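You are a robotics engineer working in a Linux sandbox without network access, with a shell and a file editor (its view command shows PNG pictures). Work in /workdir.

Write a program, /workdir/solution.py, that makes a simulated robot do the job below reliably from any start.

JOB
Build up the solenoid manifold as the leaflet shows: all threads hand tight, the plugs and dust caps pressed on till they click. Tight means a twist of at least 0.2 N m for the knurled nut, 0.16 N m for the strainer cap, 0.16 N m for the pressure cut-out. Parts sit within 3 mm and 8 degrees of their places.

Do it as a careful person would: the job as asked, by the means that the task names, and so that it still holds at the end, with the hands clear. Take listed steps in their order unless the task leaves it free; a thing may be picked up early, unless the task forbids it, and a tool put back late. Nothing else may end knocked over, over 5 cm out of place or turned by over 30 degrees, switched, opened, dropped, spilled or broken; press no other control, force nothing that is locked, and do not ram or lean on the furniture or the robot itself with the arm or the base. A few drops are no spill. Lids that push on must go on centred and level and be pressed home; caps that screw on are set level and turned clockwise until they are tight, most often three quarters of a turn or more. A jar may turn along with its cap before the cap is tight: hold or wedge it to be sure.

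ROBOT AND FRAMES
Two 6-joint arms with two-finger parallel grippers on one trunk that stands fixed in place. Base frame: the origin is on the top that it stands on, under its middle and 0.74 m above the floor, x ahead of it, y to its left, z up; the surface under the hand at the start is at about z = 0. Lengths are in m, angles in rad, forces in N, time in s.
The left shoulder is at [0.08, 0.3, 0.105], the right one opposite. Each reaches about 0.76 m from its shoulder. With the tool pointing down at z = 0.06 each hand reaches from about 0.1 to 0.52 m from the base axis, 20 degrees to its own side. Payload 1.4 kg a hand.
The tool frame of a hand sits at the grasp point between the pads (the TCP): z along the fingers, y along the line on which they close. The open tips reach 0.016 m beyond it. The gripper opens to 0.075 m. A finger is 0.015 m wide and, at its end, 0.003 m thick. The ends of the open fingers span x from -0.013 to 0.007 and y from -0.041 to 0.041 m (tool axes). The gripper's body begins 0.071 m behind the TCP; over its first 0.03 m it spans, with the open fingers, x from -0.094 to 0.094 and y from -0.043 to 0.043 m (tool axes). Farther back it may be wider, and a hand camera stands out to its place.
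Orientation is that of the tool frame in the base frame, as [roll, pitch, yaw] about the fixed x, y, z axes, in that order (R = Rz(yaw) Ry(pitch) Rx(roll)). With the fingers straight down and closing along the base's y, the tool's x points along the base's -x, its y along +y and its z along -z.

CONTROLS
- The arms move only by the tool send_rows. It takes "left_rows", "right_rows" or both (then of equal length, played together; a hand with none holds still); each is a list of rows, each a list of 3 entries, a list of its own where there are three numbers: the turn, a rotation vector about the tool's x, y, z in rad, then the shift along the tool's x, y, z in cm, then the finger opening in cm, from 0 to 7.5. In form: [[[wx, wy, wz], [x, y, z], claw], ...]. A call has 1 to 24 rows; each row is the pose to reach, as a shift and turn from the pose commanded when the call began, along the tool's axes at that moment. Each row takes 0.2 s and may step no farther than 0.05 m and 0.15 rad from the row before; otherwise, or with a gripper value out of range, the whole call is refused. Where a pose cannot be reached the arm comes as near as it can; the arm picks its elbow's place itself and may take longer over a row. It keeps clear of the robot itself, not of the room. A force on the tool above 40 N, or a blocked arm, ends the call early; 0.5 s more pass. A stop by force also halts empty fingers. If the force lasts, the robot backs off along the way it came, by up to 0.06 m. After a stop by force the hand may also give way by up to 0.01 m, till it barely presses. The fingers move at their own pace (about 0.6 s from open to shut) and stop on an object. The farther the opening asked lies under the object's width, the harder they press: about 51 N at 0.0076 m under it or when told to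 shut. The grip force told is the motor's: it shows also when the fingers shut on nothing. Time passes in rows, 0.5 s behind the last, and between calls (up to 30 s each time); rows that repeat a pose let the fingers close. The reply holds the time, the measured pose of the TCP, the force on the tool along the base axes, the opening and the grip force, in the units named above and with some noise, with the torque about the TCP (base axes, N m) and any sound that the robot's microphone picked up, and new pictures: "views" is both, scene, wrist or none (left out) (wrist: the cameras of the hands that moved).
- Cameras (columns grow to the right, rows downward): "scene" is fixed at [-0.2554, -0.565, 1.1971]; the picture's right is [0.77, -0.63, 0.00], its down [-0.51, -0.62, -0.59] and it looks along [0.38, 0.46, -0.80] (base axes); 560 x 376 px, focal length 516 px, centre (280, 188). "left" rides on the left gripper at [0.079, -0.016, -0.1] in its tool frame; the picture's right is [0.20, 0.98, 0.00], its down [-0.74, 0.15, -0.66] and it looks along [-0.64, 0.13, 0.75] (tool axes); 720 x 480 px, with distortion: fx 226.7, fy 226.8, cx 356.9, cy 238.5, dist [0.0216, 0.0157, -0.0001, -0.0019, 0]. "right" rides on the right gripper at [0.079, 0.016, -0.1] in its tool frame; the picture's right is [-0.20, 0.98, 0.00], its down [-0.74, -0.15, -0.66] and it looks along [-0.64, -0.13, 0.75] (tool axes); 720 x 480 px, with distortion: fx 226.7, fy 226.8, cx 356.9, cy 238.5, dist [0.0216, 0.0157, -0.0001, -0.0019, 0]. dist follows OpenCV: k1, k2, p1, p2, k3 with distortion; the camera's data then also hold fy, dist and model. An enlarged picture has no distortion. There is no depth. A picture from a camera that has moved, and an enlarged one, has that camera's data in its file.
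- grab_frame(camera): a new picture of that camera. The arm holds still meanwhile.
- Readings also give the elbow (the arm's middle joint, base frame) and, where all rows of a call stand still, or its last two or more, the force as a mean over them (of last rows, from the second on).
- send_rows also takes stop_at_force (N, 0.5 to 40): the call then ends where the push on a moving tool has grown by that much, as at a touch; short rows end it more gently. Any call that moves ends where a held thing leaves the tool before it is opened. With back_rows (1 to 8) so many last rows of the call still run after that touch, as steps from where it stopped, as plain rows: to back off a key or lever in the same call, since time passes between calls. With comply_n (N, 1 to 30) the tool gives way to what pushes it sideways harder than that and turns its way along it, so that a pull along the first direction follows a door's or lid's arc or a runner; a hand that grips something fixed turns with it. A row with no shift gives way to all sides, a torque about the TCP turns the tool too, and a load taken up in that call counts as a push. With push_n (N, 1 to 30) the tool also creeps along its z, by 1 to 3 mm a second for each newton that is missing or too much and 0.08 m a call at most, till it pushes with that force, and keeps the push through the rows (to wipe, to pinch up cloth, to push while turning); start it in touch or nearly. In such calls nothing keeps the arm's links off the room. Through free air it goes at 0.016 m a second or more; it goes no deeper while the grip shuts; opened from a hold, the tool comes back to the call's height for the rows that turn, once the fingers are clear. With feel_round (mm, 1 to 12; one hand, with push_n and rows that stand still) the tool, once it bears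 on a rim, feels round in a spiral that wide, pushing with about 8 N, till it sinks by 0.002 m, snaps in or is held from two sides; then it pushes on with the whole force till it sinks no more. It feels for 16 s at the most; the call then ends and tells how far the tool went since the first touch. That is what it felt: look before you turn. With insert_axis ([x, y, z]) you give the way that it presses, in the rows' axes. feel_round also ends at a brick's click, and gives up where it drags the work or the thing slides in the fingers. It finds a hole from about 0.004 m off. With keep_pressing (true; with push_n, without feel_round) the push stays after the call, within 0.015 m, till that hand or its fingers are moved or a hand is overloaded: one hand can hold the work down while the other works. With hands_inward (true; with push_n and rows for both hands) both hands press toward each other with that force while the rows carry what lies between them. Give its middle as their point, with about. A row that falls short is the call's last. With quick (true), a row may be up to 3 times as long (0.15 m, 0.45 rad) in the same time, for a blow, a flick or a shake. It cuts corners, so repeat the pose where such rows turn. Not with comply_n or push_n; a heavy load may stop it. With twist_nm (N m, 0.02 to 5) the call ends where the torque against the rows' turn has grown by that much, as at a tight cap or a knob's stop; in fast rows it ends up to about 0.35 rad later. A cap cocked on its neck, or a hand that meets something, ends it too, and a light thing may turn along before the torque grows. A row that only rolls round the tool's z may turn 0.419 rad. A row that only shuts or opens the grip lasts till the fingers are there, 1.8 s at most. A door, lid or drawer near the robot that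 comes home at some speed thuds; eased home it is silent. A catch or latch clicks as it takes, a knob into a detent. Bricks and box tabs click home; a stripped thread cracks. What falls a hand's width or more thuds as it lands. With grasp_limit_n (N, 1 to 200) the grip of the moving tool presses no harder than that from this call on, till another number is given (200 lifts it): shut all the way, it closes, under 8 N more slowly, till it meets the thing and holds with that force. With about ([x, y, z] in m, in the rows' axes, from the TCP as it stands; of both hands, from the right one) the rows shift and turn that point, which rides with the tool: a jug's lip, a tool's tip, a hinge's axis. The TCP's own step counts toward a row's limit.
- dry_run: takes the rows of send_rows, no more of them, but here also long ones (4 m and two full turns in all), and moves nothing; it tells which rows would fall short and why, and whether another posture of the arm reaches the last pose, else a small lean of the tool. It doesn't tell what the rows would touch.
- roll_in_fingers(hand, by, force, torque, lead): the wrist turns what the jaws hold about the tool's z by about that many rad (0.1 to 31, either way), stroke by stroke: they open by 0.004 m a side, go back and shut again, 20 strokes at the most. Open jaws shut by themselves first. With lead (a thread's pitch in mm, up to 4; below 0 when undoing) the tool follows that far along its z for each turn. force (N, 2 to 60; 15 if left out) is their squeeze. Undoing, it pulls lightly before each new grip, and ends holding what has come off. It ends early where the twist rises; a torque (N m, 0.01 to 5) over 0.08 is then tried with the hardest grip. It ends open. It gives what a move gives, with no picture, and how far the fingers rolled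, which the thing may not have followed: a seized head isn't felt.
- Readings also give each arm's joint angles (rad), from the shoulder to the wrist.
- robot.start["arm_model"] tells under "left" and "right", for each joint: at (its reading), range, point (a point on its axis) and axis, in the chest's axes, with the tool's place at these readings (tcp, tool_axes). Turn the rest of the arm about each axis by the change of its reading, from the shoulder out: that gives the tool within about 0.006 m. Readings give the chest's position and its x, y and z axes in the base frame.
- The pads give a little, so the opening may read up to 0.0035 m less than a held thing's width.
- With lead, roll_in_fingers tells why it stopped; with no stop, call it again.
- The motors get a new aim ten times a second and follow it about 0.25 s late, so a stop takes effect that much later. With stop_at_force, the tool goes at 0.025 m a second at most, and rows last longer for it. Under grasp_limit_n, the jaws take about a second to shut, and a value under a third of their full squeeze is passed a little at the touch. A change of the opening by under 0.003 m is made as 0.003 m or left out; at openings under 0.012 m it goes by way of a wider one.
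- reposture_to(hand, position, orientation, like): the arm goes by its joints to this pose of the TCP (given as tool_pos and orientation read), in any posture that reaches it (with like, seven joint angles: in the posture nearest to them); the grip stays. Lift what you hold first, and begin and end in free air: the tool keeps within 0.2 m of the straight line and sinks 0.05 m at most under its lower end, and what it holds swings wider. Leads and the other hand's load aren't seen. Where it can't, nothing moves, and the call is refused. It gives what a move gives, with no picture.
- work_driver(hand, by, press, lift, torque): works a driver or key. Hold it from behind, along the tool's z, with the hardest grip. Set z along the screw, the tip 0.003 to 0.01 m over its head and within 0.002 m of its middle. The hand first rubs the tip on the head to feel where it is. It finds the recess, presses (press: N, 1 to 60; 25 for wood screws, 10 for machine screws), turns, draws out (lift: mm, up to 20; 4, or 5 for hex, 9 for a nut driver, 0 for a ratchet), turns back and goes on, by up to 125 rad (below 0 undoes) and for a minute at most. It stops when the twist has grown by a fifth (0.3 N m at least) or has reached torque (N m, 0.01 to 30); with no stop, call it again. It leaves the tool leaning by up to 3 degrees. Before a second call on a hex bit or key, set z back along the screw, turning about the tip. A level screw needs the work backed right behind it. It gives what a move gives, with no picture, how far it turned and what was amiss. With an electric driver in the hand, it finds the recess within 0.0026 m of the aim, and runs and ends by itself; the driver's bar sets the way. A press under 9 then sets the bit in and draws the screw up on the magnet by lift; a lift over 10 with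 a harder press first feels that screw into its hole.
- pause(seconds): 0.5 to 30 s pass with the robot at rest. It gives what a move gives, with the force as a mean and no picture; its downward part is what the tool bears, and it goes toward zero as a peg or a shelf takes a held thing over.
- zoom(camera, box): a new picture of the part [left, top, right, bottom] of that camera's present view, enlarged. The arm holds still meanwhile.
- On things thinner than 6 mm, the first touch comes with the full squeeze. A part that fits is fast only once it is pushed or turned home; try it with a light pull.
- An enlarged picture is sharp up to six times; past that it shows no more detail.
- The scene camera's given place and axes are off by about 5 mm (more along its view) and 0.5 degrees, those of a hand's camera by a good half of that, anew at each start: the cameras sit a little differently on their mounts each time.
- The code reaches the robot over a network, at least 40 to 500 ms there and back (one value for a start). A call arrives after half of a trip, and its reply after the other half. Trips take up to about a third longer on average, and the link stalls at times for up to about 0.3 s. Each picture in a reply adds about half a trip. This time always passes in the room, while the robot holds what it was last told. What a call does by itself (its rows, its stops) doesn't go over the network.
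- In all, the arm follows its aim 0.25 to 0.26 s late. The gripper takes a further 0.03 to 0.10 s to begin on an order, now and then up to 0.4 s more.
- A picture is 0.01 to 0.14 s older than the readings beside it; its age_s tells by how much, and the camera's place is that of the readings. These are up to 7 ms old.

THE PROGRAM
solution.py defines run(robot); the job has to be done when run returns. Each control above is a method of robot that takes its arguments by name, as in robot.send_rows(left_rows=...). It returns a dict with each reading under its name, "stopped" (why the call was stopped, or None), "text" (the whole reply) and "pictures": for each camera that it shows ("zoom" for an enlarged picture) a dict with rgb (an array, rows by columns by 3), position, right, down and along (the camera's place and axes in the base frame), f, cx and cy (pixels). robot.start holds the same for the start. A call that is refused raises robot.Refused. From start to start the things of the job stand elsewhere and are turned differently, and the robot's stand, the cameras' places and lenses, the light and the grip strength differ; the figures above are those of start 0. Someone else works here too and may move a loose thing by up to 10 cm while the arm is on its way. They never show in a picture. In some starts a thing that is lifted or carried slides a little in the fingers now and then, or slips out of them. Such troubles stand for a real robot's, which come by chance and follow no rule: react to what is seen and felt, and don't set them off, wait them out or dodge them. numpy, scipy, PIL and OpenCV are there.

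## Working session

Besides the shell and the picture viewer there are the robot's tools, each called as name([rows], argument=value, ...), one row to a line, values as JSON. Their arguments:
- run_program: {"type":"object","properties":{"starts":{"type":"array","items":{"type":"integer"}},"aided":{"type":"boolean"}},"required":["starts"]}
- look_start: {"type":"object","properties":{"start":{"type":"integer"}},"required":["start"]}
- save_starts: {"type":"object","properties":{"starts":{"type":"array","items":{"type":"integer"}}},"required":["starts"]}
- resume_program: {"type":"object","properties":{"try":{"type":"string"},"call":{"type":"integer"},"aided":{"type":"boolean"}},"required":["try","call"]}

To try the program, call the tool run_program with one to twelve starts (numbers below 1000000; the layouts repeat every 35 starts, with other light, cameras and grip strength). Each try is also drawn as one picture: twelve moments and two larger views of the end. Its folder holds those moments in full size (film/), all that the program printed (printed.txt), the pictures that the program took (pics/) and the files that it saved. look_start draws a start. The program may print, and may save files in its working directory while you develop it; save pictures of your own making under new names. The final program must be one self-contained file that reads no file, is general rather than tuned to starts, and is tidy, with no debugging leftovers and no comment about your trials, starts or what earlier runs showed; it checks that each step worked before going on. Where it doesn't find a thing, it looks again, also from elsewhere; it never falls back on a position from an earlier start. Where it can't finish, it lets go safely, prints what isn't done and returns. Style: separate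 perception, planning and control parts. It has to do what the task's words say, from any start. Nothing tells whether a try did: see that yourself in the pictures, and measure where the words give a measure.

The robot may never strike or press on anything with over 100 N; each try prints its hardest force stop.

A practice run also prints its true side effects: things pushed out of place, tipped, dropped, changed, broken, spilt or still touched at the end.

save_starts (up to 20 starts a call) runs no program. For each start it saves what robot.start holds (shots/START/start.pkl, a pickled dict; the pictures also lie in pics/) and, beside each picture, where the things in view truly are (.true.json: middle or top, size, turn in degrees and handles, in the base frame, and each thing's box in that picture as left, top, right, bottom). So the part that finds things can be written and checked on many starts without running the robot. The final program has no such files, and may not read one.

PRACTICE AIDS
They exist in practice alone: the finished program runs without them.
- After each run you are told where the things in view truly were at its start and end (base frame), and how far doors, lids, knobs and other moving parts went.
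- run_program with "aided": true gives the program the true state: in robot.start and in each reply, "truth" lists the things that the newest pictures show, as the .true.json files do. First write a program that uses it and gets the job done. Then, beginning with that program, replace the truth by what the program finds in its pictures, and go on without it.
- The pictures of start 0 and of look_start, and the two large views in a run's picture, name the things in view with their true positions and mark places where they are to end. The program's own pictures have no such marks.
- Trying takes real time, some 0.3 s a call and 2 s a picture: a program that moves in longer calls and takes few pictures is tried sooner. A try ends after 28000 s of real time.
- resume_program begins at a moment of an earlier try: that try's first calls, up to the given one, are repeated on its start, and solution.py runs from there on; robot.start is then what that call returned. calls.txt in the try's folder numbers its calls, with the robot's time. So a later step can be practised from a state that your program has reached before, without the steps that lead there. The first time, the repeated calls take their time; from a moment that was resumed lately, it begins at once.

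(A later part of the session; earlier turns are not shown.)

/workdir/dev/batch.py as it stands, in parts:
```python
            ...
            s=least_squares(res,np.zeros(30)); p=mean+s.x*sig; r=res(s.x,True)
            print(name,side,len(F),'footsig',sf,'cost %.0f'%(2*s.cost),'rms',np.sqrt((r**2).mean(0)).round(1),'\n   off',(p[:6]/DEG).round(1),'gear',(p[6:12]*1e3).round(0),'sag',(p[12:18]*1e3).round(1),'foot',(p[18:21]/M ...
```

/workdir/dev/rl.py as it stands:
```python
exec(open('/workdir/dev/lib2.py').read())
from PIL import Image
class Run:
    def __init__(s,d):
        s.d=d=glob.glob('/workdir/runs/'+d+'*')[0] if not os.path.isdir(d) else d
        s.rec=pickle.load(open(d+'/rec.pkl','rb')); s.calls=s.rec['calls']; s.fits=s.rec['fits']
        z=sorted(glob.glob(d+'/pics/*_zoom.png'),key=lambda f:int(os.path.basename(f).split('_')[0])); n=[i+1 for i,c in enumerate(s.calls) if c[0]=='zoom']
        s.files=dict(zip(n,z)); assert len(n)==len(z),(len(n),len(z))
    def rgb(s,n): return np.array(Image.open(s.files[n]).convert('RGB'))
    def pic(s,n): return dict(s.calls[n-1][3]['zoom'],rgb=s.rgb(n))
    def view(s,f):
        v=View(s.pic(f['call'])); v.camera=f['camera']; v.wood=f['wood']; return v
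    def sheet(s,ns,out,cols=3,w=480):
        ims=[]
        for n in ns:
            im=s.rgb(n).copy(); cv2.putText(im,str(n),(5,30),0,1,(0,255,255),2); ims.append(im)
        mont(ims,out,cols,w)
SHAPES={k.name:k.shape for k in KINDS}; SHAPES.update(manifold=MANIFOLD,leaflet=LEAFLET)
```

```bash
cd /workdir && sed -i 's|^            print(name,side,len(F)|            if sf==30 and os.environ.get("V"):\n                for f,e,w in zip(F,r,Wt): print("     ",f["call"],f["joints"].round(2),"pitch %.2f"%f["joints"][1:4].sum(),"w",w[1:5].round(2),(e*[.7,.7,.7,.25,.25,.25]).round(1))\n&|' dev/batch.py && V=1 python3 dev/batch.py 015_start5 | head -38 | cut -c1-150
```

```text
015_start5 left 33 footsig 1.5 cost 443 rms [1.3 0.6 1.2 0.6 1.7 0.5] 
   off [-0.2 -0.4  1.6 -6.7  0.   1.4] gear [ 8.  1. -9. -3. -5. -1.] sag [-0.   0.3  0.5  6.3  7.9  6. ] foot [-19.9  -0.4   4.7] [ 0.3 -0.7  0. ]
      6 [-0.28 -0.48  1.84  1.38  1.21 -0.72] pitch 2.74 w [1.31 5.35 0.69 0.2 ] [-1.1  1.2 -1.9 -0.5 -1.  -0.2]
      8 [-0.23  0.12  1.71  1.4   1.56  1.32] pitch 3.23 w [ 6.16  5.11 -0.07  0.07] [-3.5 -0.4 -1.   0.2 -1.6 -0. ]
      11 [-0.08 -0.06  1.74  1.45  1.05 -1.37] pitch 3.13 w [4.69 5.23 0.09 0.31] [-1.  -0.  -1.  -0.2 -0.6  0. ]
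      45 [-0.27  0.53  1.25  1.33  1.58  0.1 ] pitch 3.12 w [ 9.66  5.24  0.06 -0.  ] [-0.4  0.4 -0.5  0.1 -0.1 -0. ]
      69 [-0.26  0.54  1.33  1.23  1.58  0.1 ] pitch 3.10 w [ 9.69  5.27  0.09 -0.  ] [-0.5 -0.2 -0.4  0.  -0.2 -0.1]
      87 [0.5  0.53 1.27 1.32 1.58 0.08] pitch 3.12 w [ 9.61  5.24  0.06 -0.  ] [-0.2  0.2  0.3 -0.2 -0.1  0.2]
      108 [0.49 0.51 1.36 1.22 1.57 0.08] pitch 3.10 w [9.52 5.27 0.1  0.  ] [-0.8  0.5 -0.  -0.2  0.1  0.1]
      125 [-0.33  0.34  1.46  1.34  1.57  0.03] pitch 3.13 w [ 8.1   5.21  0.03 -0.  ] [ 0.1 -0.3 -0.   0.2 -0.1 -0. ]
      132 [-0.39  0.29  1.54  1.39  1.69  1.27] pitch 3.22 w [ 7.59  5.12 -0.06 -0.03] [ 0.3  0.7  0.1  0.1  0.1 -0.1]
      141 [-0.26  0.29  1.54  1.38  1.45 -1.28] pitch 3.21 w [ 7.61  5.12 -0.06  0.02] [-0.1  0.1  0.8  0.  -0.1  0.1]
      213 [-0.38  0.31  1.54  1.3   1.65  0.71] pitch 3.14 w [ 7.82  5.22  0.04 -0.01] [ 0.2  0.1 -0.3  0.   0.1 -0.1]
      215 [-0.37  0.31  1.54  1.29  1.64  0.64] pitch 3.14 w [ 7.83  5.22  0.04 -0.01] [-0.1  0.1 -0.5  0.1 -0.1 -0.2]
      217 [-0.37  0.31  1.53  1.29  1.63  0.56] pitch 3.13 w [ 7.89  5.23  0.05 -0.01] [ 0.5 -0.1 -0.4 -0.  -0.  -0.1]
      220 [-0.37  0.31  1.45  1.37  1.63  0.55] pitch 3.14 w [ 7.9   5.22  0.04 -0.01] [ 0.6  0.6 -0.1  0.1  0.  -0.1]
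      257 [-0.1   0.23  1.56  1.35  1.54 -0.25] pitch 3.14 w [7.16 5.21 0.03 0.01] [ 0.4 -0.5  0.4  0.   0.  -0.1]
      261 [-0.09  0.29  1.48  1.43  1.55 -0.24] pitch 3.20 w [ 7.58  5.1  -0.07 -0.  ] [ 0.4 -0.1  0.4  0.1  0.1  0.1]
      267 [-0.09  0.29  1.55  1.36  1.56 -0.24] pitch 3.20 w [ 7.58  5.09 -0.08 -0.01] [-0.   0.   0.3  0.2  0.2  0. ]
      274 [-0.09  0.29  1.44  1.48  1.56 -0.24] pitch 3.21 w [ 7.56  5.07 -0.09 -0.01] [ 0.9 -0.   0.2  0.2  0.2  0.1]
      317 [0.32 0.22 1.54 1.37 1.58 0.17] pitch 3.13 w [7.15 5.22 0.05 0.  ] [ 0.5 -0.2  0.1  0.   0.2  0.1]
      321 [0.32 0.3  1.47 1.44 1.58 0.17] pitch 3.21 w [ 7.62  5.09 -0.09  0.01] [ 0.  -0.5  0.1 -0.   0.3  0. ]
      326 [0.33 0.29 1.54 1.37 1.57 0.17] pitch 3.21 w [ 7.59  5.09 -0.09  0.01] [-0.1 -0.7  0.   0.1  0.3  0. ]
      347 [ 0.16  0.15  1.63  1.48  1.81 -1.55] pitch 3.26 w [ 6.38  5.06 -0.12 -0.24] [ 0.6  0.1  0.1 -0.1  0.2 -0. ]
      356 [ 0.17  0.15  1.68  1.43  1.84 -1.55] pitch 3.26 w [ 6.33  5.07 -0.11 -0.25] [ 0.4  0.5  0.5 -0.2  0.2  0.1]
      386 [ 0.11 -0.17  1.97  0.95  1.56 -0.03] pitch 2.75 w [4.42 5.86 0.68 0.  ] [ 0.5 -1.   0.1  0.1  0.3 -0.1]
      399 [ 0.11 -0.16  2.    0.89  1.55 -0.05] pitch 2.74 w [4.5  5.88 0.7  0.01] [ 0.2 -0.1  0.3  0.   0.3 -0. ]
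      410 [ 0.12 -0.17  1.91  0.96  1.55 -0.05] pitch 2.70 w [4.46 5.92 0.75 0.01] [ 1.  -0.6  0.1  0.1  0.5 -0.1]
      426 [ 0.12  0.19  1.56  1.37  1.57 -0.03] pitch 3.13 w [6.9  5.22 0.05 0.  ] [ 0.7  0.5 -0.   0.1  0.2  0.2]
      437 [0.03 0.17 1.63 1.43 1.65 1.27] pitch 3.22 w [ 6.56  5.11 -0.07  0.  ] [ 0.4 -0.3  0.7  0.1  0.4  0.2]
      449 [ 0.21  0.18  1.65  1.4   1.48 -1.24] pitch 3.23 w [ 6.63  5.1  -0.08  0.  ] [ 0.2  0.4  0.2 -0.1  0.1 -0.1]
      569 [ 0.11  0.05  1.78  1.28  1.57 -0.03] pitch 3.11 w [5.7  5.25 0.07 0.  ] [0.5 0.3 0.2 0.2 0.2 0.1]
      585 [ 0.12  0.03  1.86  1.2   1.56 -0.04] pitch 3.09 w [5.52 5.28 0.11 0.  ] [-0.1 -0.5  0.4  0.1  0.1  0.1]
      631 [0.34 0.19 1.65 1.41 1.56 0.19] pitch 3.25 w [ 6.61  5.01 -0.17  0.02] [0.1 0.2 0.3 0.  0.2 0.2]
      651 [0.34 0.19 1.77 1.28 1.56 0.19] pitch 3.24 w [ 6.62  4.98 -0.15  0.02] [-0.8 -0.4  0.6  0.1  0.1  0.1]
015_start5 left 33 footsig 30 cost 197 rms [1.1 0.6 0.8 0.6 1.6 0.4] 
   off [-0.2  0.3  1.3 -7.8 -0.   1.4] gear [-2. -2. -5.  5. -5.  0.] sag [ 0.  -0.1  1.  10.1  7.9  6. ] foot [-25.4  -0.4  10.4] [ 0.3 -0.3  0. ]
015_start5 right 2 footsig 1.5 cost 9 rms [0.2 0.  0.1 0.5 0.3 0.4] 
```

```bash
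cd /workdir && ls -la . src dev tools runs && wc -l src/*.py && cat build.sh && cat src/head.py src/a_geometry.py src/b_models.py
```

```text
.:
total 68
drwxr-xr-x 11 agent agent  4096 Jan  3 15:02 .
drwxr-xr-x 22 root  root   4096 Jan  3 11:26 ..
drwxr-xr-x  2 agent agent  4096 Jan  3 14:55 __pycache__
-rwxr-xr-x  1 agent agent   384 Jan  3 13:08 build.sh
drwxr-xr-x  2 agent agent  4096 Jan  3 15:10 dev
drwxr-xr-x  3 agent agent  4096 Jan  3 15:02 old
drwxr-xr-x  2 agent agent  4096 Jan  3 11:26 pics
drwxr-xr-x 28 agent agent  4096 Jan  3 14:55 runs
drwxr-xr-x 22 agent agent  4096 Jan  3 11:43 shots
-rw-r--r--  1 agent agent 16178 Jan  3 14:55 solution.py
drwxr-xr-x  2 agent agent  4096 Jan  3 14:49 src
drwxr-xr-x  3 agent agent  4096 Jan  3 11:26 start0
drwxr-xr-x  2 agent agent  4096 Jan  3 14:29 tools

dev:
total 147396
drwxr-xr-x  2 agent agent     4096 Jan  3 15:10 .
drwxr-xr-x 11 agent agent     4096 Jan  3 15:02 ..
-rw-r--r--  1 agent agent     1743 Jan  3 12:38 MP.pkl
-rw-r--r--  1 agent agent     1774 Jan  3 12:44 PP.pkl
-rw-r--r--  1 agent agent     4280 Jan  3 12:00 ba.py
-rw-r--r--  1 agent agent     4146 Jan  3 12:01 ba006.pkl
-rw-r--r--  1 agent agent     3282 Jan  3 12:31 ba1.py
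-rw-r--r--  1 agent agent     2891 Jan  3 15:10 batch.py
-rw-r--r--  1 agent agent      851 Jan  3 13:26 cmdfit.py
-rw-r--r--  1 agent agent      428 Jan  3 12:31 col0.py
-rw-r--r--  1 agent agent    15786 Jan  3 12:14 collect_survey.py
-rw-r--r--  1 agent agent     1603 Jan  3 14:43 colours.py
-rw-r--r--  1 agent agent     2370 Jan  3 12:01 common0.py
-rw-r--r--  1 agent agent     3201 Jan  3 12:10 common1.py
-rw-r--r--  1 agent agent     3054 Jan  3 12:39 err.pkl
-rw-r--r--  1 agent agent      436 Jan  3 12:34 err0.py
-rw-r--r--  1 agent agent     1327 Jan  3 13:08 exp1.py
-rw-r--r--  1 agent agent     6353 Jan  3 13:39 exp2.py
-rw-r--r--  1 agent agent    26763 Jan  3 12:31 fing.pkl
-rw-r--r--  1 agent agent     1956 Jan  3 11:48 kin0.py
-rw-r--r--  1 agent agent      252 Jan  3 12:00 lib0.py
-rw-r--r--  1 agent agent      328 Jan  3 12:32 lib1.py
-rw-r--r--  1 agent agent      271 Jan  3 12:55 lib2.py
-rw-r--r--  1 agent agent     4331 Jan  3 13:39 logging_layer.py
-rw-r--r--  1 agent agent     2162 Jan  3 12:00 man0.py
-rw-r--r--  1 agent agent     3289 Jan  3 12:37 man1.py
-rw-r--r--  1 agent agent     3362 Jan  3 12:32 manifolds.pkl
-rw-r--r--  1 agent agent     2432 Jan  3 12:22 parts0.py
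-rw-r--r--  1 agent agent     1996 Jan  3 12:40 parts1.py
-rw-r--r--  1 agent agent     1549 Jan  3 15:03 refit.py
-rw-r--r--  1 agent agent     1035 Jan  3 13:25 rl.py
-rw-r--r--  1 agent agent     1682 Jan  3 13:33 sysid.py
-rw-r--r--  1 agent agent 77463478 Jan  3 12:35 views.pkl
-rw-r--r--  1 agent agent 73276557 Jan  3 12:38 views2.pkl
-rw-r--r--  1 agent agent     4930 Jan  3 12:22 vis0.py

runs:
total 112
drwxr-xr-x 28 agent agent 4096 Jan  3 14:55 .
drwxr-xr-x 11 agent agent 4096 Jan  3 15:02 ..
drwxr-xr-x  3 agent agent 4096 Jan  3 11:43 002_start1
drwxr-xr-x  4 agent agent 4096 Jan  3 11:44 003_start0
drwxr-xr-x  4 agent agent 4096 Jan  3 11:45 004_start0
drwxr-xr-x  4 agent agent 4096 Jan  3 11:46 005_start0
drwxr-xr-x  4 agent agent 4096 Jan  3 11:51 006_start0
drwxr-xr-x  4 agent agent 4096 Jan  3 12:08 007_start0
drwxr-xr-x  4 agent agent 4096 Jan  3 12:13 008_start0
drwxr-xr-x  4 agent agent 4096 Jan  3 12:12 008_start2
drwxr-xr-x  4 agent agent 4096 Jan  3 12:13 008_start7
drwxr-xr-x  4 agent agent 4096 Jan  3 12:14 008_start9
drwxr-xr-x  4 agent agent 4096 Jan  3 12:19 009_start0
drwxr-xr-x  4 agent agent 4096 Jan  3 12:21 010_start0
drwxr-xr-x  4 agent agent 4096 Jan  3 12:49 011_start9
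drwxr-xr-x  4 agent agent 4096 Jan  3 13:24 012_start0
drwxr-xr-x  4 agent agent 4096 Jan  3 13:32 013_start0
drwxr-xr-x  4 agent agent 4096 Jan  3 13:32 013_start3
drwxr-xr-x  4 agent agent 4096 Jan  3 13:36 014_start0
drwxr-xr-x  4 agent agent 4096 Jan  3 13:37 014_start3
drwxr-xr-x  4 agent agent 4096 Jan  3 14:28 015_start0
drwxr-xr-x  4 agent agent 4096 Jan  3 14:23 015_start1
drwxr-xr-x  4 agent agent 4096 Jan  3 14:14 015_start5
drwxr-xr-x  4 agent agent 4096 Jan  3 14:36 016_start0
drwxr-xr-x  4 agent agent 4096 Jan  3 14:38 017_start0
drwxr-xr-x  4 agent agent 4096 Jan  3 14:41 018_start0
drwxr-xr-x  4 agent agent 4096 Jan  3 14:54 019_start0
drwxr-xr-x  3 agent agent 4096 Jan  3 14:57 020_start0

src:
total 132
drwxr-xr-x  2 agent agent  4096 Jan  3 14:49 .
drwxr-xr-x 11 agent agent  4096 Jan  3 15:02 ..
-rw-r--r--  1 agent agent  9524 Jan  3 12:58 a_geometry.py
-rw-r--r--  1 agent agent 13085 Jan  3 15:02 b_models.py
-rw-r--r--  1 agent agent  4341 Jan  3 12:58 c_kinematics.py
-rw-r--r--  1 agent agent 13428 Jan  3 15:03 d_vision.py
-rw-r--r--  1 agent agent  7025 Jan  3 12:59 e_belief.py
-rw-r--r--  1 agent agent 12599 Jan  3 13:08 f_world.py
-rw-r--r--  1 agent agent  6127 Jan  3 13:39 g_finder.py
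-rw-r--r--  1 agent agent 14475 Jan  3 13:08 h_planning.py
-rw-r--r--  1 agent agent   148 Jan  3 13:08 head.py
-rw-r--r--  1 agent agent  5602 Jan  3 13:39 i_control.py
-rw-r--r--  1 agent agent  8309 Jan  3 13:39 j_job.py

tools:
total 24
drwxr-xr-x  2 agent agent 4096 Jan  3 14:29 .
drwxr-xr-x 11 agent agent 4096 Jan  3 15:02 ..
-rw-r--r--  1 agent agent  573 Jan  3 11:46 mont.py
-rwxr-xr-x  1 agent agent  364 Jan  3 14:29 ops.sh
-rwxr-xr-x  1 agent agent  355 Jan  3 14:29 ops2.sh
-rw-r--r--  1 agent agent  669 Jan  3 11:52 view.py
  218 src/a_geometry.py
  210 src/b_models.py
   79 src/c_kinematics.py
  236 src/d_vision.py
  129 src/e_belief.py
  245 src/f_world.py
  102 src/g_finder.py
  246 src/h_planning.py
    9 src/head.py
  113 src/i_control.py
  156 src/j_job.py
 1743 total
#!/bin/bash
# usage: build.sh [dev files...]  -> solution.py
cd /workdir
python3 - "$@" <<'P'
import sys,glob
parts=[open(f).read().strip('\n') for f in ['src/head.py']+sorted(glob.glob('src/[a-z]_*.py'))+sys.argv[1:]]
open('solution.py','w').write('\n\n\n'.join(parts).replace('Rotation\n\n\n# ===','Rotation\n\n# ===')+'\n')
P
python3 -m py_compile solution.py && wc -l solution.py
import collections
import contextlib
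import functools
import itertools

import cv2
import numpy as np
from scipy.spatial.transform import Rotation

# =====================================================================================================================
# Geometry: poses are 4 x 4 matrices, lengths are in metres unless a name or a docstring says otherwise
# =====================================================================================================================

MM = 1e-3
DEG = np.pi / 180
X, Y, Z = np.eye(3)


def rot(vector):
    return cv2.Rodrigues(np.asarray(vector, float))[0]


def rotvec(matrix):
    return Rotation.from_matrix(matrix[:3, :3]).as_rotvec()


def pose(position=(0, 0, 0), turn=(0, 0, 0)):
    """A pose from a position and a rotation, which is a vector or a matrix."""
    result = np.eye(4)
    result[:3, :3] = turn if np.ndim(turn) == 2 else rot(turn)
    result[:3, 3] = position
    return result


def inv(frame):
    return pose(-frame[:3, :3].T @ frame[:3, 3], frame[:3, :3].T)


def apply(frame, points):
    return np.asarray(points, float) @ frame[:3, :3].T + frame[:3, 3]


def nudged(frame, step):
    """The frame shifted by step[:3] and turned about its own origin by step[3:], both in the outer axes."""
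    return pose(frame[:3, 3] + step[:3], rot(step[3:]) @ frame[:3, :3])


def shifted(frame, shift):
    return pose(frame[:3, 3] + shift, frame[:3, :3])


def difference(to, start):
    """The step with which nudged() takes one frame to the other."""
    return np.r_[to[:3, 3] - start[:3, 3], rotvec(to[:3, :3] @ start[:3, :3].T)]


def unit(vectors):
    return vectors / (np.linalg.norm(vectors, axis=-1, keepdims=True) + 1e-12)


def wrap(angle):
    return (angle + np.pi) % (2 * np.pi) - np.pi


def heading(vector):
    return np.arctan2(vector[1], vector[0])


def turn_between(a, b):
    """The shortest rotation vector that takes direction a to direction b."""
    axis = np.cross(a, b)
    return unit(axis) * np.arctan2(np.linalg.norm(axis), np.dot(a, b))


class Solid:
    """A convex body lofted through rings of corners, with one colour class."""

    def __init__(self, rings, colour, sharp=True):
        rings = np.asarray(rings, float)
        count, sides = rings.shape[:2]
        self.colour, self.sharp, self.rings = colour, sharp, rings
        self.corners = rings.reshape(-1, 3)
        self.middle = (self.corners.min(0) + self.corners.max(0)) / 2
        self.half, self.radius = np.ptp(self.corners, axis=0) / 2, np.linalg.norm(self.corners - self.middle, axis=1).max()
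        ahead = np.roll(rings, -1, axis=1)
        walls = np.cross(ahead[1:] - rings[:-1], rings[1:] - ahead[:-1]).reshape(-1, 3)
        caps = [np.cross(ring, np.roll(ring, -1, axis=0)).sum(0) for ring in (rings[0], rings[-1])]
        spots = np.r_[(rings[:-1] + rings[1:] + ahead[:-1] + ahead[1:]).reshape(-1, 3) / 4, rings[[0, -1]].mean(1)]
        normals = unit(np.r_[walls, caps])
        self.normals = normals * np.sign(((spots - self.corners.mean(0)) * normals).sum(1))[:, None]
        self.offsets = (self.normals * spots).sum(1)
        index = np.arange(count * sides).reshape(count, sides)
        foot, top = np.full((1, sides), len(walls)), np.full((1, sides), len(walls) + 1)
        self.edges = np.r_[np.c_[index.ravel(), np.roll(index, -1, 1).ravel()],
                           np.c_[index[:-1].ravel(), index[1:].ravel()]]
        self.faces = np.r_[np.c_[np.r_[foot, index[:-1]].ravel(), np.r_[index[:-1], top].ravel()],
                           np.c_[index[:-1].ravel(), np.roll(index[:-1], 1, 1).ravel()]]
        self.creases = (self.normals[self.faces[:, 0]] * self.normals[self.faces[:, 1]]).sum(1) < np.cos(28 * DEG)

    def moved(self, frame):
        return Solid(apply(frame, self.rings), self.colour, self.sharp)

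    def outline(self, eye):
        """The edges that can show from a viewpoint: creases with a face toward it, and the silhouette."""
        facing = (self.normals @ eye > self.offsets)[self.faces]
        return np.flatnonzero((facing[:, 0] != facing[:, 1]) | (self.creases & facing.any(1)))

    def hit(self, eye, rays):
        """Which unit rays from the eye meet the body, how far off, and on which face."""
        toward = self.middle - eye
        along = rays @ toward
        near = np.flatnonzero((along > 0) & (toward @ toward - along ** 2 < self.radius ** 2))
        rate = rays[near] @ self.normals.T
        reach = (self.offsets - 1e-5 - self.normals @ eye) / np.where(np.abs(rate) < 1e-9, 1e-9, rate)
        entries = np.where(rate < 0, reach, -np.inf)
        entry = entries.max(1, initial=-np.inf)
        met = (entry > 0) & (entry < np.where(rate > 0, reach, np.inf).min(1, initial=np.inf))
        return near[met], entry[met], entries[met].argmax(1)

    def distance(self, points):
        """A close lower bound of the points' distance from the body; below zero inside it."""
        return (points @ self.normals.T - self.offsets).max(1)


def placed(rings, at, axis):
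    """Rings given in millimetres about the z axis, turned onto another axis and put at a place."""
    return (np.asarray(rings, float) @ rot(turn_between(Z, axis)).T + at) * MM


def lathe(profile, colour, at=(0, 0, 0), axis=Z, sides=32, phase=0.0, sharp=True):
    """A turned or, with few sides, a faceted body from (radius, height) pairs in millimetres."""
    angles = phase + 2 * np.pi * np.arange(sides) / sides
    grow = 1 / np.cos(np.pi / sides) if sides <= 8 else 2 / (1 + np.cos(np.pi / sides))
    return Solid(placed([np.c_[r * grow * np.cos(angles), r * grow * np.sin(angles), np.full(sides, z)]
                         for r, z in profile], at, axis), colour, sharp)


def rod(radius, low, high, colour, **place):
    return lathe([(radius, low), (radius, high)], colour, **place)


def block(xs, ys, zs, colour, bevel=0.0, at=(0, 0, 0), sharp=True):
    """A box between limits in millimetres, with its edges bevelled if asked."""
    def ring(z, inset, cut):
        (x0, x1), (y0, y1) = (xs[0] + inset, xs[1] - inset), (ys[0] + inset, ys[1] - inset)
        if not bevel:
            return [(x0, y0, z), (x1, y0, z), (x1, y1, z), (x0, y1, z)]
        return [(x0 + cut, y0, z), (x1 - cut, y0, z), (x1, y0 + cut, z), (x1, y1 - cut, z),
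                (x1 - cut, y1, z), (x0 + cut, y1, z), (x0, y1 - cut, z), (x0, y0 + cut, z)]

    levels = [(zs[0], 0, 0), (zs[1], 0, 0)]
    if bevel:
        levels = [(zs[0], bevel, 0.01), (zs[0] + bevel, 0, bevel), (zs[1] - bevel, 0, bevel), (zs[1], bevel, 0.01)]
    return Solid(placed([ring(*level) for level in levels], at, Z), colour, sharp)


def tube(inner, outer, low, high, colour, sides=20):
    """A hollow cylinder as a list of convex staves."""
    staves = []
    for k in range(sides):
        a, b = (np.array([np.cos(t), np.sin(t)]) * 2 / (1 + np.cos(np.pi / sides))
                for t in 2 * np.pi * np.array([k - 0.01, k + 1.01]) / sides)
        staves.append(Solid(np.array([[(*p, z) for p in (inner * a, outer * a, outer * b, inner * b)]
                                      for z in (low, high)]) * MM, colour))
    return staves


class Shape:
    """Solids that belong together."""

    def __init__(self, solids):
        self.solids = solids
        self.corners = np.concatenate([solid.corners for solid in solids])
        self.middle = (self.corners.min(0) + self.corners.max(0)) / 2
        self.half, self.radius = np.ptp(self.corners, axis=0) / 2, np.linalg.norm(self.corners - self.middle, axis=1).max()


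def box_distance(thing, points):
    """The points' distance from the bounding box of a solid or a shape."""
    beyond = np.abs(points - thing.middle) - thing.half
    outside = np.maximum(beyond, 0)
    return np.sqrt(np.einsum("ij,ij->i", outside, outside)) + np.minimum(beyond.max(1), 0)


class Body:
    """A shape at a pose."""

    def __init__(self, shape, frame):
        self.shape, self.frame = shape, frame

    @property
    def middle(self):
        return apply(self.frame, self.shape.middle)


def clearances(bodies, centres, radii, most):
    """How far each sphere is from the nearest of the bodies, up to a most."""
    result = np.full(len(centres), float(most))
    low, high = (centres - radii[:, None]).min(0, initial=9), (centres + radii[:, None]).max(0, initial=-9)
    for body in bodies:
        if np.linalg.norm(body.middle - np.clip(body.middle, low, high)) > body.shape.radius + most:
            continue
        local = apply(inv(body.frame), centres)
        near = np.flatnonzero(box_distance(body.shape, local) - radii < result)
        local, sizes = local[near], radii[near]
        for solid in body.shape.solids if len(near) else ():
            rough = box_distance(solid, local) - sizes
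            close = np.flatnonzero(rough < result[near])
            exact = np.maximum(rough[close], solid.distance(local[close]) - sizes[close])
            result[near[close]] = np.minimum(result[near[close]], exact)
    return result


def carrying(offset):
    """Takes a step of a frame to the step of a point that rides with it at an offset."""
    return np.block([[np.eye(3), np.cross(offset, np.eye(3))], [np.zeros((3, 3)), np.eye(3)]])


def turning(frame):
    """Takes a step from a frame's axes to the outer ones."""
    return np.kron(np.eye(2), frame[:3, :3])


def spread_of(shifts, turns, frame=np.eye(4), about=np.zeros(3)):
    """The covariance of a pose from deviations along a frame's axes; it turns about a point off its origin."""
    carry = carrying(-about) @ turning(frame)
    return carry @ np.diag(np.r_[np.broadcast_to(shifts, 3), np.broadcast_to(turns, 3)] ** 2) @ carry.T
# =====================================================================================================================
# Models: the parts, the fixtures and the robot, with sizes in millimetres
# =====================================================================================================================

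WOOD, DARK, SLATE, LIGHT, STEEL, BRASS, COPPER, RED, GREEN, BLUE, ANY = range(11)

# Share, mean and spread of (log red/green, log blue/green, log brightness), relative to the bench's wood.
COLOUR_MODES = {
    WOOD: [(0.9, (0, 0, -0.05), (0.04, 0.06, 0.22)), (0.1, (-0.02, 0.03, -0.5), (0.04, 0.07, 0.25))],
    DARK: [(0.8, (-0.15, 0.27, -1.2), (0.06, 0.08, 0.45)), (0.2, (-0.05, 0.12, -1.7), (0.1, 0.12, 0.4))],
    SLATE: [(1, (-0.14, 0.27, -0.75), (0.06, 0.08, 0.35))],
    LIGHT: [(0.6, (-0.17, 0.26, 0.2), (0.05, 0.07, 0.25)), (0.4, (-0.14, 0.23, -0.5), (0.06, 0.08, 0.35))],
    STEEL: [(0.7, (0, 0.04, -0.55), (0.07, 0.12, 0.35)), (0.3, (-0.16, 0.27, 0), (0.05, 0.07, 0.4))],
    BRASS: [(1, (0.1, -0.65, -0.7), (0.12, 0.22, 0.55))],
    COPPER: [(1, (0.38, -0.18, -0.5), (0.2, 0.17, 0.45))],
    RED: [(1, (1.1, 0.2, -0.85), (0.24, 0.13, 0.45))],
    GREEN: [(1, (-0.9, -0.28, -1.0), (0.3, 0.18, 0.5))],
    BLUE: [(1, (-0.62, 0.85, -0.65), (0.18, 0.16, 0.5))],
}

TOOL_DOWN = np.diag([-1.0, 1.0, -1.0])
TIP = 16 * MM
WIDEST = 75 * MM

Grip = collections.namedtuple("Grip", "width height depth spins aside", defaults=[(0,), 0])
Grasp = collections.namedtuple("Grasp", "frame width cost")


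class Kind:
    """A kind of part, standing on its origin: its looks, its hull, the sides it can rest on and its grasps.

    A grip closes across the part's upright axis at a height, with the finger tips a depth beyond that point."""

    def __init__(self, name, solids, hull, ups, grips, squeeze, turned=True):
        self.name, self.shape, self.hull, self.squeeze = name, Shape(solids), Shape(hull), squeeze
        self.turned, self.height = turned, self.hull.corners[:, 2].max()
        self.colour = max(solids, key=lambda solid: solid.half.prod()).colour
        turns = [rot(np.pi * X if up[2] < 0 else turn_between(up, Z)) for up in ups]
        self.rests = [pose(-(self.hull.corners @ turn[2]).min() * Z - (turn @ self.hull.middle) * (1, 1, 0), turn)
                      for turn in turns]
        pitches = sorted({*range(-180, 180, 15), *(side * p for side in (-1, 1) for p in (7, 38, 52, 128, 142))})
        self.grasps = [Grasp(pose(np.array([0, grip.aside, grip.height]) * MM, spin * DEG * Z)
                             @ pose(turn=rot(pitch * DEG * Y) @ TOOL_DOWN) @ pose((grip.depth * MM - TIP) * Z), grip.width * MM, 0.3 * rank)
                       for rank, grip in enumerate(grips) for spin in grip.spins for pitch in pitches]
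        # The turns about its axis that leave the part as it is.
        self.spins = np.array([pose(turn=spin * DEG * Z) for spin in range(0, 360, 15 if turned else 360)])


def coil_solids(colour):
    walls = [((-13.3, -11), (-10.3, 10.3)), ((11, 13.3), (-10.3, 10.3)), ((-13.3, 13.3), (8.1, 10.3)),
             ((-13.3, 13.3), (-10.3, -8.1))]
    return [block((-19, 19), (-19, 19), (0, 40), colour), rod(12.6, 39, 40.05, LIGHT), rod(7.1, 39, 40.1, ANY),
            block((-14.3, 14.3), (-19.05, 0), (25.5, 36), LIGHT), block((-13.4, 13.4), (-52, -19), (0.4, 10.4), colour),
            *[block(xs, ys, (10.4, 20.8), DARK, at=(0, -39, 0)) for xs, ys in walls]]


def coil_kind(name, colour):
    hull = [block((-19, 19), (-19, 19), (0, 40), ANY), block((-13.4, 13.4), (-52, -19), (0.4, 20.8), ANY)]
    return Kind(name, coil_solids(colour), hull, [Z, X, -X, -Y, -Z],
                [Grip(38, 19, 7, (90, 270)), Grip(38, 31, 6, (0, 180))], 30, turned=False)


def dust_cap_kind(name, colour):
    return Kind(name, [lathe([(10.8, 0), (10.8, 13.9), (9.9, 16)], colour)], [rod(10.8, 0, 16, ANY, sides=12)],
                [Z, X, -Z], [Grip(21.6, 9, 5)], 35)


RING = Kind("seal ring", tube(8, 12, 0, 8, DARK), [rod(11.6, 0, 8, ANY, sides=12)], [Z, X],
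            [Grip(23, 4, 2.5)], 5)
NUT = Kind("knurled nut", [lathe([(12.3, 0), (13.6, 2), (13.6, 14.5), (12.6, 16)], BRASS), rod(6, -0.05, 16.05, ANY)],
           [rod(13.5, 0, 16, ANY, sides=12)], [Z, X], [Grip(27, 9, 5)], 25)
STRAINER_CAP = Kind("strainer cap", [lathe([(17.75, 0), (17.75, 24.7), (15.9, 27)], BRASS), rod(13, -0.05, 1, ANY)],
                    [rod(17.75, 0, 27, ANY, sides=12)], [Z, X, -Z], [Grip(35.5, 17, 7)], 25)
STRAINER = Kind("mesh strainer", [rod(9.85, 0, 41.9, STEEL), rod(10, 41.9, 48, STEEL), rod(10, 48, 48.02, LIGHT),
                                  rod(7.6, 47, 48.05, DARK)],
                [rod(10, 0, 48, ANY, sides=12)], [Z, X], [Grip(20, 39, 6), Grip(20, 30, 5)], 10)
CUT_OUT = Kind("pressure cut-out",
               [rod(8.6, 0, 10.3, BRASS, sharp=False), lathe([(10.8, 10.3), (13.2, 11.9), (13.2, 18.6)], STEEL),
                rod(13.5, 18.6, 22.5, RED), lathe([(14, 22.5), (14, 43.5), (12.2, 45)], LIGHT), rod(7.7, 45, 46, DARK)],
               [rod(9, 0, 10.3, ANY, sides=12), rod(13.2, 10.3, 46, ANY, sides=12)], [X, Z, -Z],
               [Grip(26.5, 32, 6)], 25)
PLUG = Kind("coil plug",
            [block((-9.3, 9.3), (-6.85, 6.85), (0, 9.3), DARK), block((-12.5, 12.5), (-12.5, 12.5), (9.3, 36), LIGHT, 2.5),
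             rod(7.4, 12.5, 18.5, LIGHT, at=(0, 0, 22.9), axis=-Y, sides=6),
             lathe([(6.75, 18.5), (6.75, 25.2), (5.8, 25.9)], DARK, at=(0, 0, 22.9), axis=-Y)],
            [block((-9.3, 9.3), (-6.85, 6.85), (0, 9.3), ANY), block((-12.5, 12.5), (-12.5, 12.5), (9.3, 36), ANY),
             rod(7.4, 12.5, 25.9, ANY, at=(0, 0, 22.9), axis=-Y, sides=8)], [X, -X, Z, -Y, -Z],
            [Grip(25, 25, 6, (90, 270)), Grip(38.4, 22.9, 6, (0, 180), -6.7)], 30, turned=False)
RED_CAP, BLUE_CAP = dust_cap_kind("red dust cap", RED), dust_cap_kind("blue dust cap", BLUE)
BLUE_COIL, GREEN_COIL = coil_kind("blue coil", BLUE), coil_kind("green coil", GREEN)
RED_COIL = coil_kind("red coil", RED)

POSTS = (-72, 0, 72)
HOUSING, NIPPLE, STUB = -148, 148, 61.9


def manifold_solids():
    """The manifold about the bench under its middle post; x runs from the housing to the nipple, y to the back."""
    solids = [block((-184, 184), (-29.1, 84.1), (0, 8), SLATE), rod(7, HOUSING, NIPPLE, COPPER, at=(0, 0, 28.6), axis=X),
              block((-45.3, 45.3), (-24.9, -12.3), (8, 8.1), LIGHT)]
    for x in POSTS:
        at, branch = (x, 0, 0), (x, 0, 28.6)
        solids += [block((-17, 17), (-16, 16), (15.5, 40), BRASS, 3, at=at),
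                   rod(13.7, 40, 48.1, BRASS, at=at, sides=6, phase=np.pi / 6), rod(7, 48.1, 94.3, STEEL, at=at),
                   lathe([(5.8, 94.3), (5.8, 103), (5.2, 105.4)], STEEL, at=at),
                   block((-13.25, 13.25), (19.8, 22.7), (35.4, 71.2), STEEL, at=at),
                   rod(5.75, 0, 65.75, COPPER, at=branch, axis=Y), rod(6.7, 65.75, 77.2, BRASS, at=branch, axis=Y)]
    housing, nipple = (HOUSING, 0, 0), (NIPPLE, 0, 0)
    solids += [rod(14.55, 8, 72.7, BRASS, at=housing), rod(12.8, 72.7, 85.7, BRASS, at=housing),
               rod(10.7, 84.7, 85.75, ANY, at=housing), rod(11.2, 17.3, 44, BRASS, at=nipple, sides=6),
               rod(4, 44, 56.7, COPPER, at=nipple), rod(7.1, 56.7, 62.7, BRASS, at=nipple, sides=6),
               lathe([(5.4, 62.7), (5.4, 71.3), (3.6, 73.7)], BRASS, at=nipple)]
    for x, side, colour in ((HOUSING, -1, RED), (NIPPLE, 1, BLUE)):
        solids += [rod(7.4, 0, STUB - 8, COPPER, at=(x, 0, 28.6), axis=Y), rod(7.4, 36.6, 65.1, COPPER, at=(x, STUB, 0)),
                   rod(6.5, 64.1, 65.15, ANY, at=(x, STUB, 0)),
                   rod(7.4, -8, 8, COPPER, at=(x, STUB - 5, 33.6), axis=unit(Y + Z), sharp=False),
                   block((x - 14.2, x + 14.2), (47.1, 77), (8, 8.1), colour),
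                   block((-7.4, 7.4), (-14.2, 14.2), (8, 34.5), COPPER, at=(110 * side, 0, 0)),
                   *[rod(4.7, 8, 13, STEEL, at=(110 * side, y, 0), sides=6) for y in (-17.1, 70.4)]]
    return solids


MANIFOLD = Shape(manifold_solids())

# What stands at a fixed place beside the manifold: the plug holder, the cans, the rail, and the floor round the bench.
HOLDER = Shape([block((-95, 95), (-22, 22), (0, 13), WOOD, at=(319, -26, 0)),
                *[block((-14.5, 14.5), (-13, 13), (13, 21), WOOD, at=(319 + x, -26, 0)) for x in (-64, 0, 64)]])
BACKGROUND = Shape([rod(50, 0, 260, ANY, at=(-505, 323, 0), sides=8), rod(50, 0, 260, ANY, at=(-610, 332, 0), sides=8),
                    block((-1500, 1500), (385, 1500), (0, 60), ANY), block((-1500, 1500), (440, 1500), (0, 300), ANY)])
FLOOR = Shape([block((-2500, -680), (-1500, 400), (-1, 0), ANY), block((680, 2500), (-1500, 400), (-1, 0), ANY),
               block((-700, 700), (-1500, -395), (-1, 0), ANY)])


def leaflet_shape(half_width, ahead):
    """The leaning board about the middle of its lower edge, and the foot behind it."""
    board = [block((-half_width, half_width), (-ahead, 2), (0, 299 + ahead), LIGHT),
             block((-200, 200), (-0.1, 0), (10, 287), ANY, sharp=False)]
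    return Shape([*[solid.moved(pose(4 * MM * Z, -30.5 * DEG * X)) for solid in board],
                  block((-half_width, half_width), (3, 190), (0, 2), ANY, sharp=False)])


LEAFLET, LEAFLET_HULL, LEAFLET_ROOM = leaflet_shape(211, 0), leaflet_shape(217, 4), leaflet_shape(320, 30)
LEAFLET_PLACE = pose((0.03, 0.183, 0))


def capsule(start, end, radius):
    """A solid round a line between two points."""
    start, line = np.array(start, float), np.subtract(end, start)
    length = np.linalg.norm(line)
    return lathe([(0.6 * radius, -radius), (radius, -0.4 * radius), (radius, length + 0.4 * radius),
                  (0.6 * radius, length + radius)], ANY, at=start, axis=line / length, sides=10)


def beads(start, end, radius):
    """Spheres (x, y, z, radius in metres) along a line between two points."""
    count = 2 + int(np.linalg.norm(np.subtract(end, start)) / max(1.1 * radius, 5))
    return np.c_[np.linspace(start, end, count), np.full(count, radius)] * MM


MAST = Shape([rod(57, 0, 45, ANY, sides=12), capsule((0, 0, 40), (0, 0, 65), 41), capsule((-2, 0, 77), (-158, 0, 535), 24),
              capsule((-158, 0, 535), (-157, 0, 675), 30), capsule((-122, -38, 665), (-122, 38, 665), 38)])
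PEDESTAL = Shape([rod(47, 0, 130, ANY, sides=12)])
FOOT_PLATE = Shape([block((-42, 42), (-104, 104), (0, 2), ANY)])

# Capsules on each moving link, in the upright posture and about the turntable's axis.
LIMBS = {1: [((20, 0, 105), (20, 0, 369), 40), ((20, -12, 369), (20, 12, 369), 46)],
         2: [((20, 0, 369), (-40, 0, 420), 46), ((-40, 0, 420), (-40, 0, 614), 38)],
         3: [((-40, -12, 614), (-40, 12, 614), 38), ((-60, 0, 630), (-95, 0, 688), 36)],
         4: [((-40, 0, 680), (-40, 0, 740), 33)]}
LIMB_SHAPES = {link: Shape([capsule(*limb) for limb in limbs]) for link, limbs in LIMBS.items()}
LIMB_BEADS = {link: np.concatenate([beads(*limb) for limb in limbs]) for link, limbs in LIMBS.items()}
LIMB_BEADS[1] = LIMB_BEADS[1][LIMB_BEADS[1][:, 2] > 0.2]

# A finger in the tool's frame, level by level: z, its back's x, and its inner and outer y beyond half the opening.
FINGER = [(15.8, -4.4, 0, 2.7), (2.6, -15.9, 0, 5.3), (-10.3, -26.9, 0.7, 7.2), (-35.6, -51, 2.4, 17.9),
          (-52.4, -75, 4.1, 25.7)]
FINGER_FRONT = 6.3
PALM = Shape([block((-100, 8), (-66, 66), (-90, -50), ANY)])
HAND = Shape([*PALM.solids, capsule((-44, 0, -100), (-44, 0, -130), 32), block((0, 97), (-30, 30), (-126, -95), ANY)])


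@functools.lru_cache(64)
def finger_shape(gap):
    """Both fingers at an opening in millimetres."""
    solids = []
    for side in (-1, 1):
        rings = np.array([[(x, side * (gap / 2 + y), z) for x, y in
                           ((FINGER_FRONT, inner), (FINGER_FRONT, outer), (back, outer), (back, inner))]
                          for z, back, inner, outer in FINGER]) * MM
        solids += [Solid(rings[k:k + 2], DARK) for k in range(len(rings) - 1)]
    return Shape(solids)


@functools.lru_cache(64)
def hand_beads(gap, camera_y):
    """Spheres that fill the gripper and its camera in the tool's frame, at an opening in millimetres."""
    levels = np.array(FINGER[::-1])
    spheres = []
    for z in (14.4, 10.5, 6, 1, -5, -12, -20, -29, -39, -50):
        back, inner, outer = (np.interp(z, levels[:, 0], levels[:, k]) for k in (1, 2, 3))
        radius, back = (outer - inner) / 2, back - 2.5
        for y in (gap / 2 + inner + radius) * np.array([-1, 1]):
            spheres.append(beads((FINGER_FRONT + 1 - radius, y, z), (back + radius, y, z), radius))
    spheres += [beads((-85, y, -76), (-8, y, -76), 16) for y in (-28, 0, 28)]
    spheres += [beads((-92, -36, z), (-92, 36, z), 8) for z in (-62, -100)]
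    spheres += [beads((-44, 0, -95), (-44, 0, -125), 31), beads((-10, camera_y, -100), (70, camera_y, -112), 9),
                beads((83, camera_y, -108), (85, camera_y, -114), 18)]
    spheres = np.concatenate(spheres)
    spheres[:, 3] += 0.012 * np.linalg.norm(spheres[:, :3] - TIP * Z, axis=1) * (spheres[:, 2] < 0)
    return spheres
```

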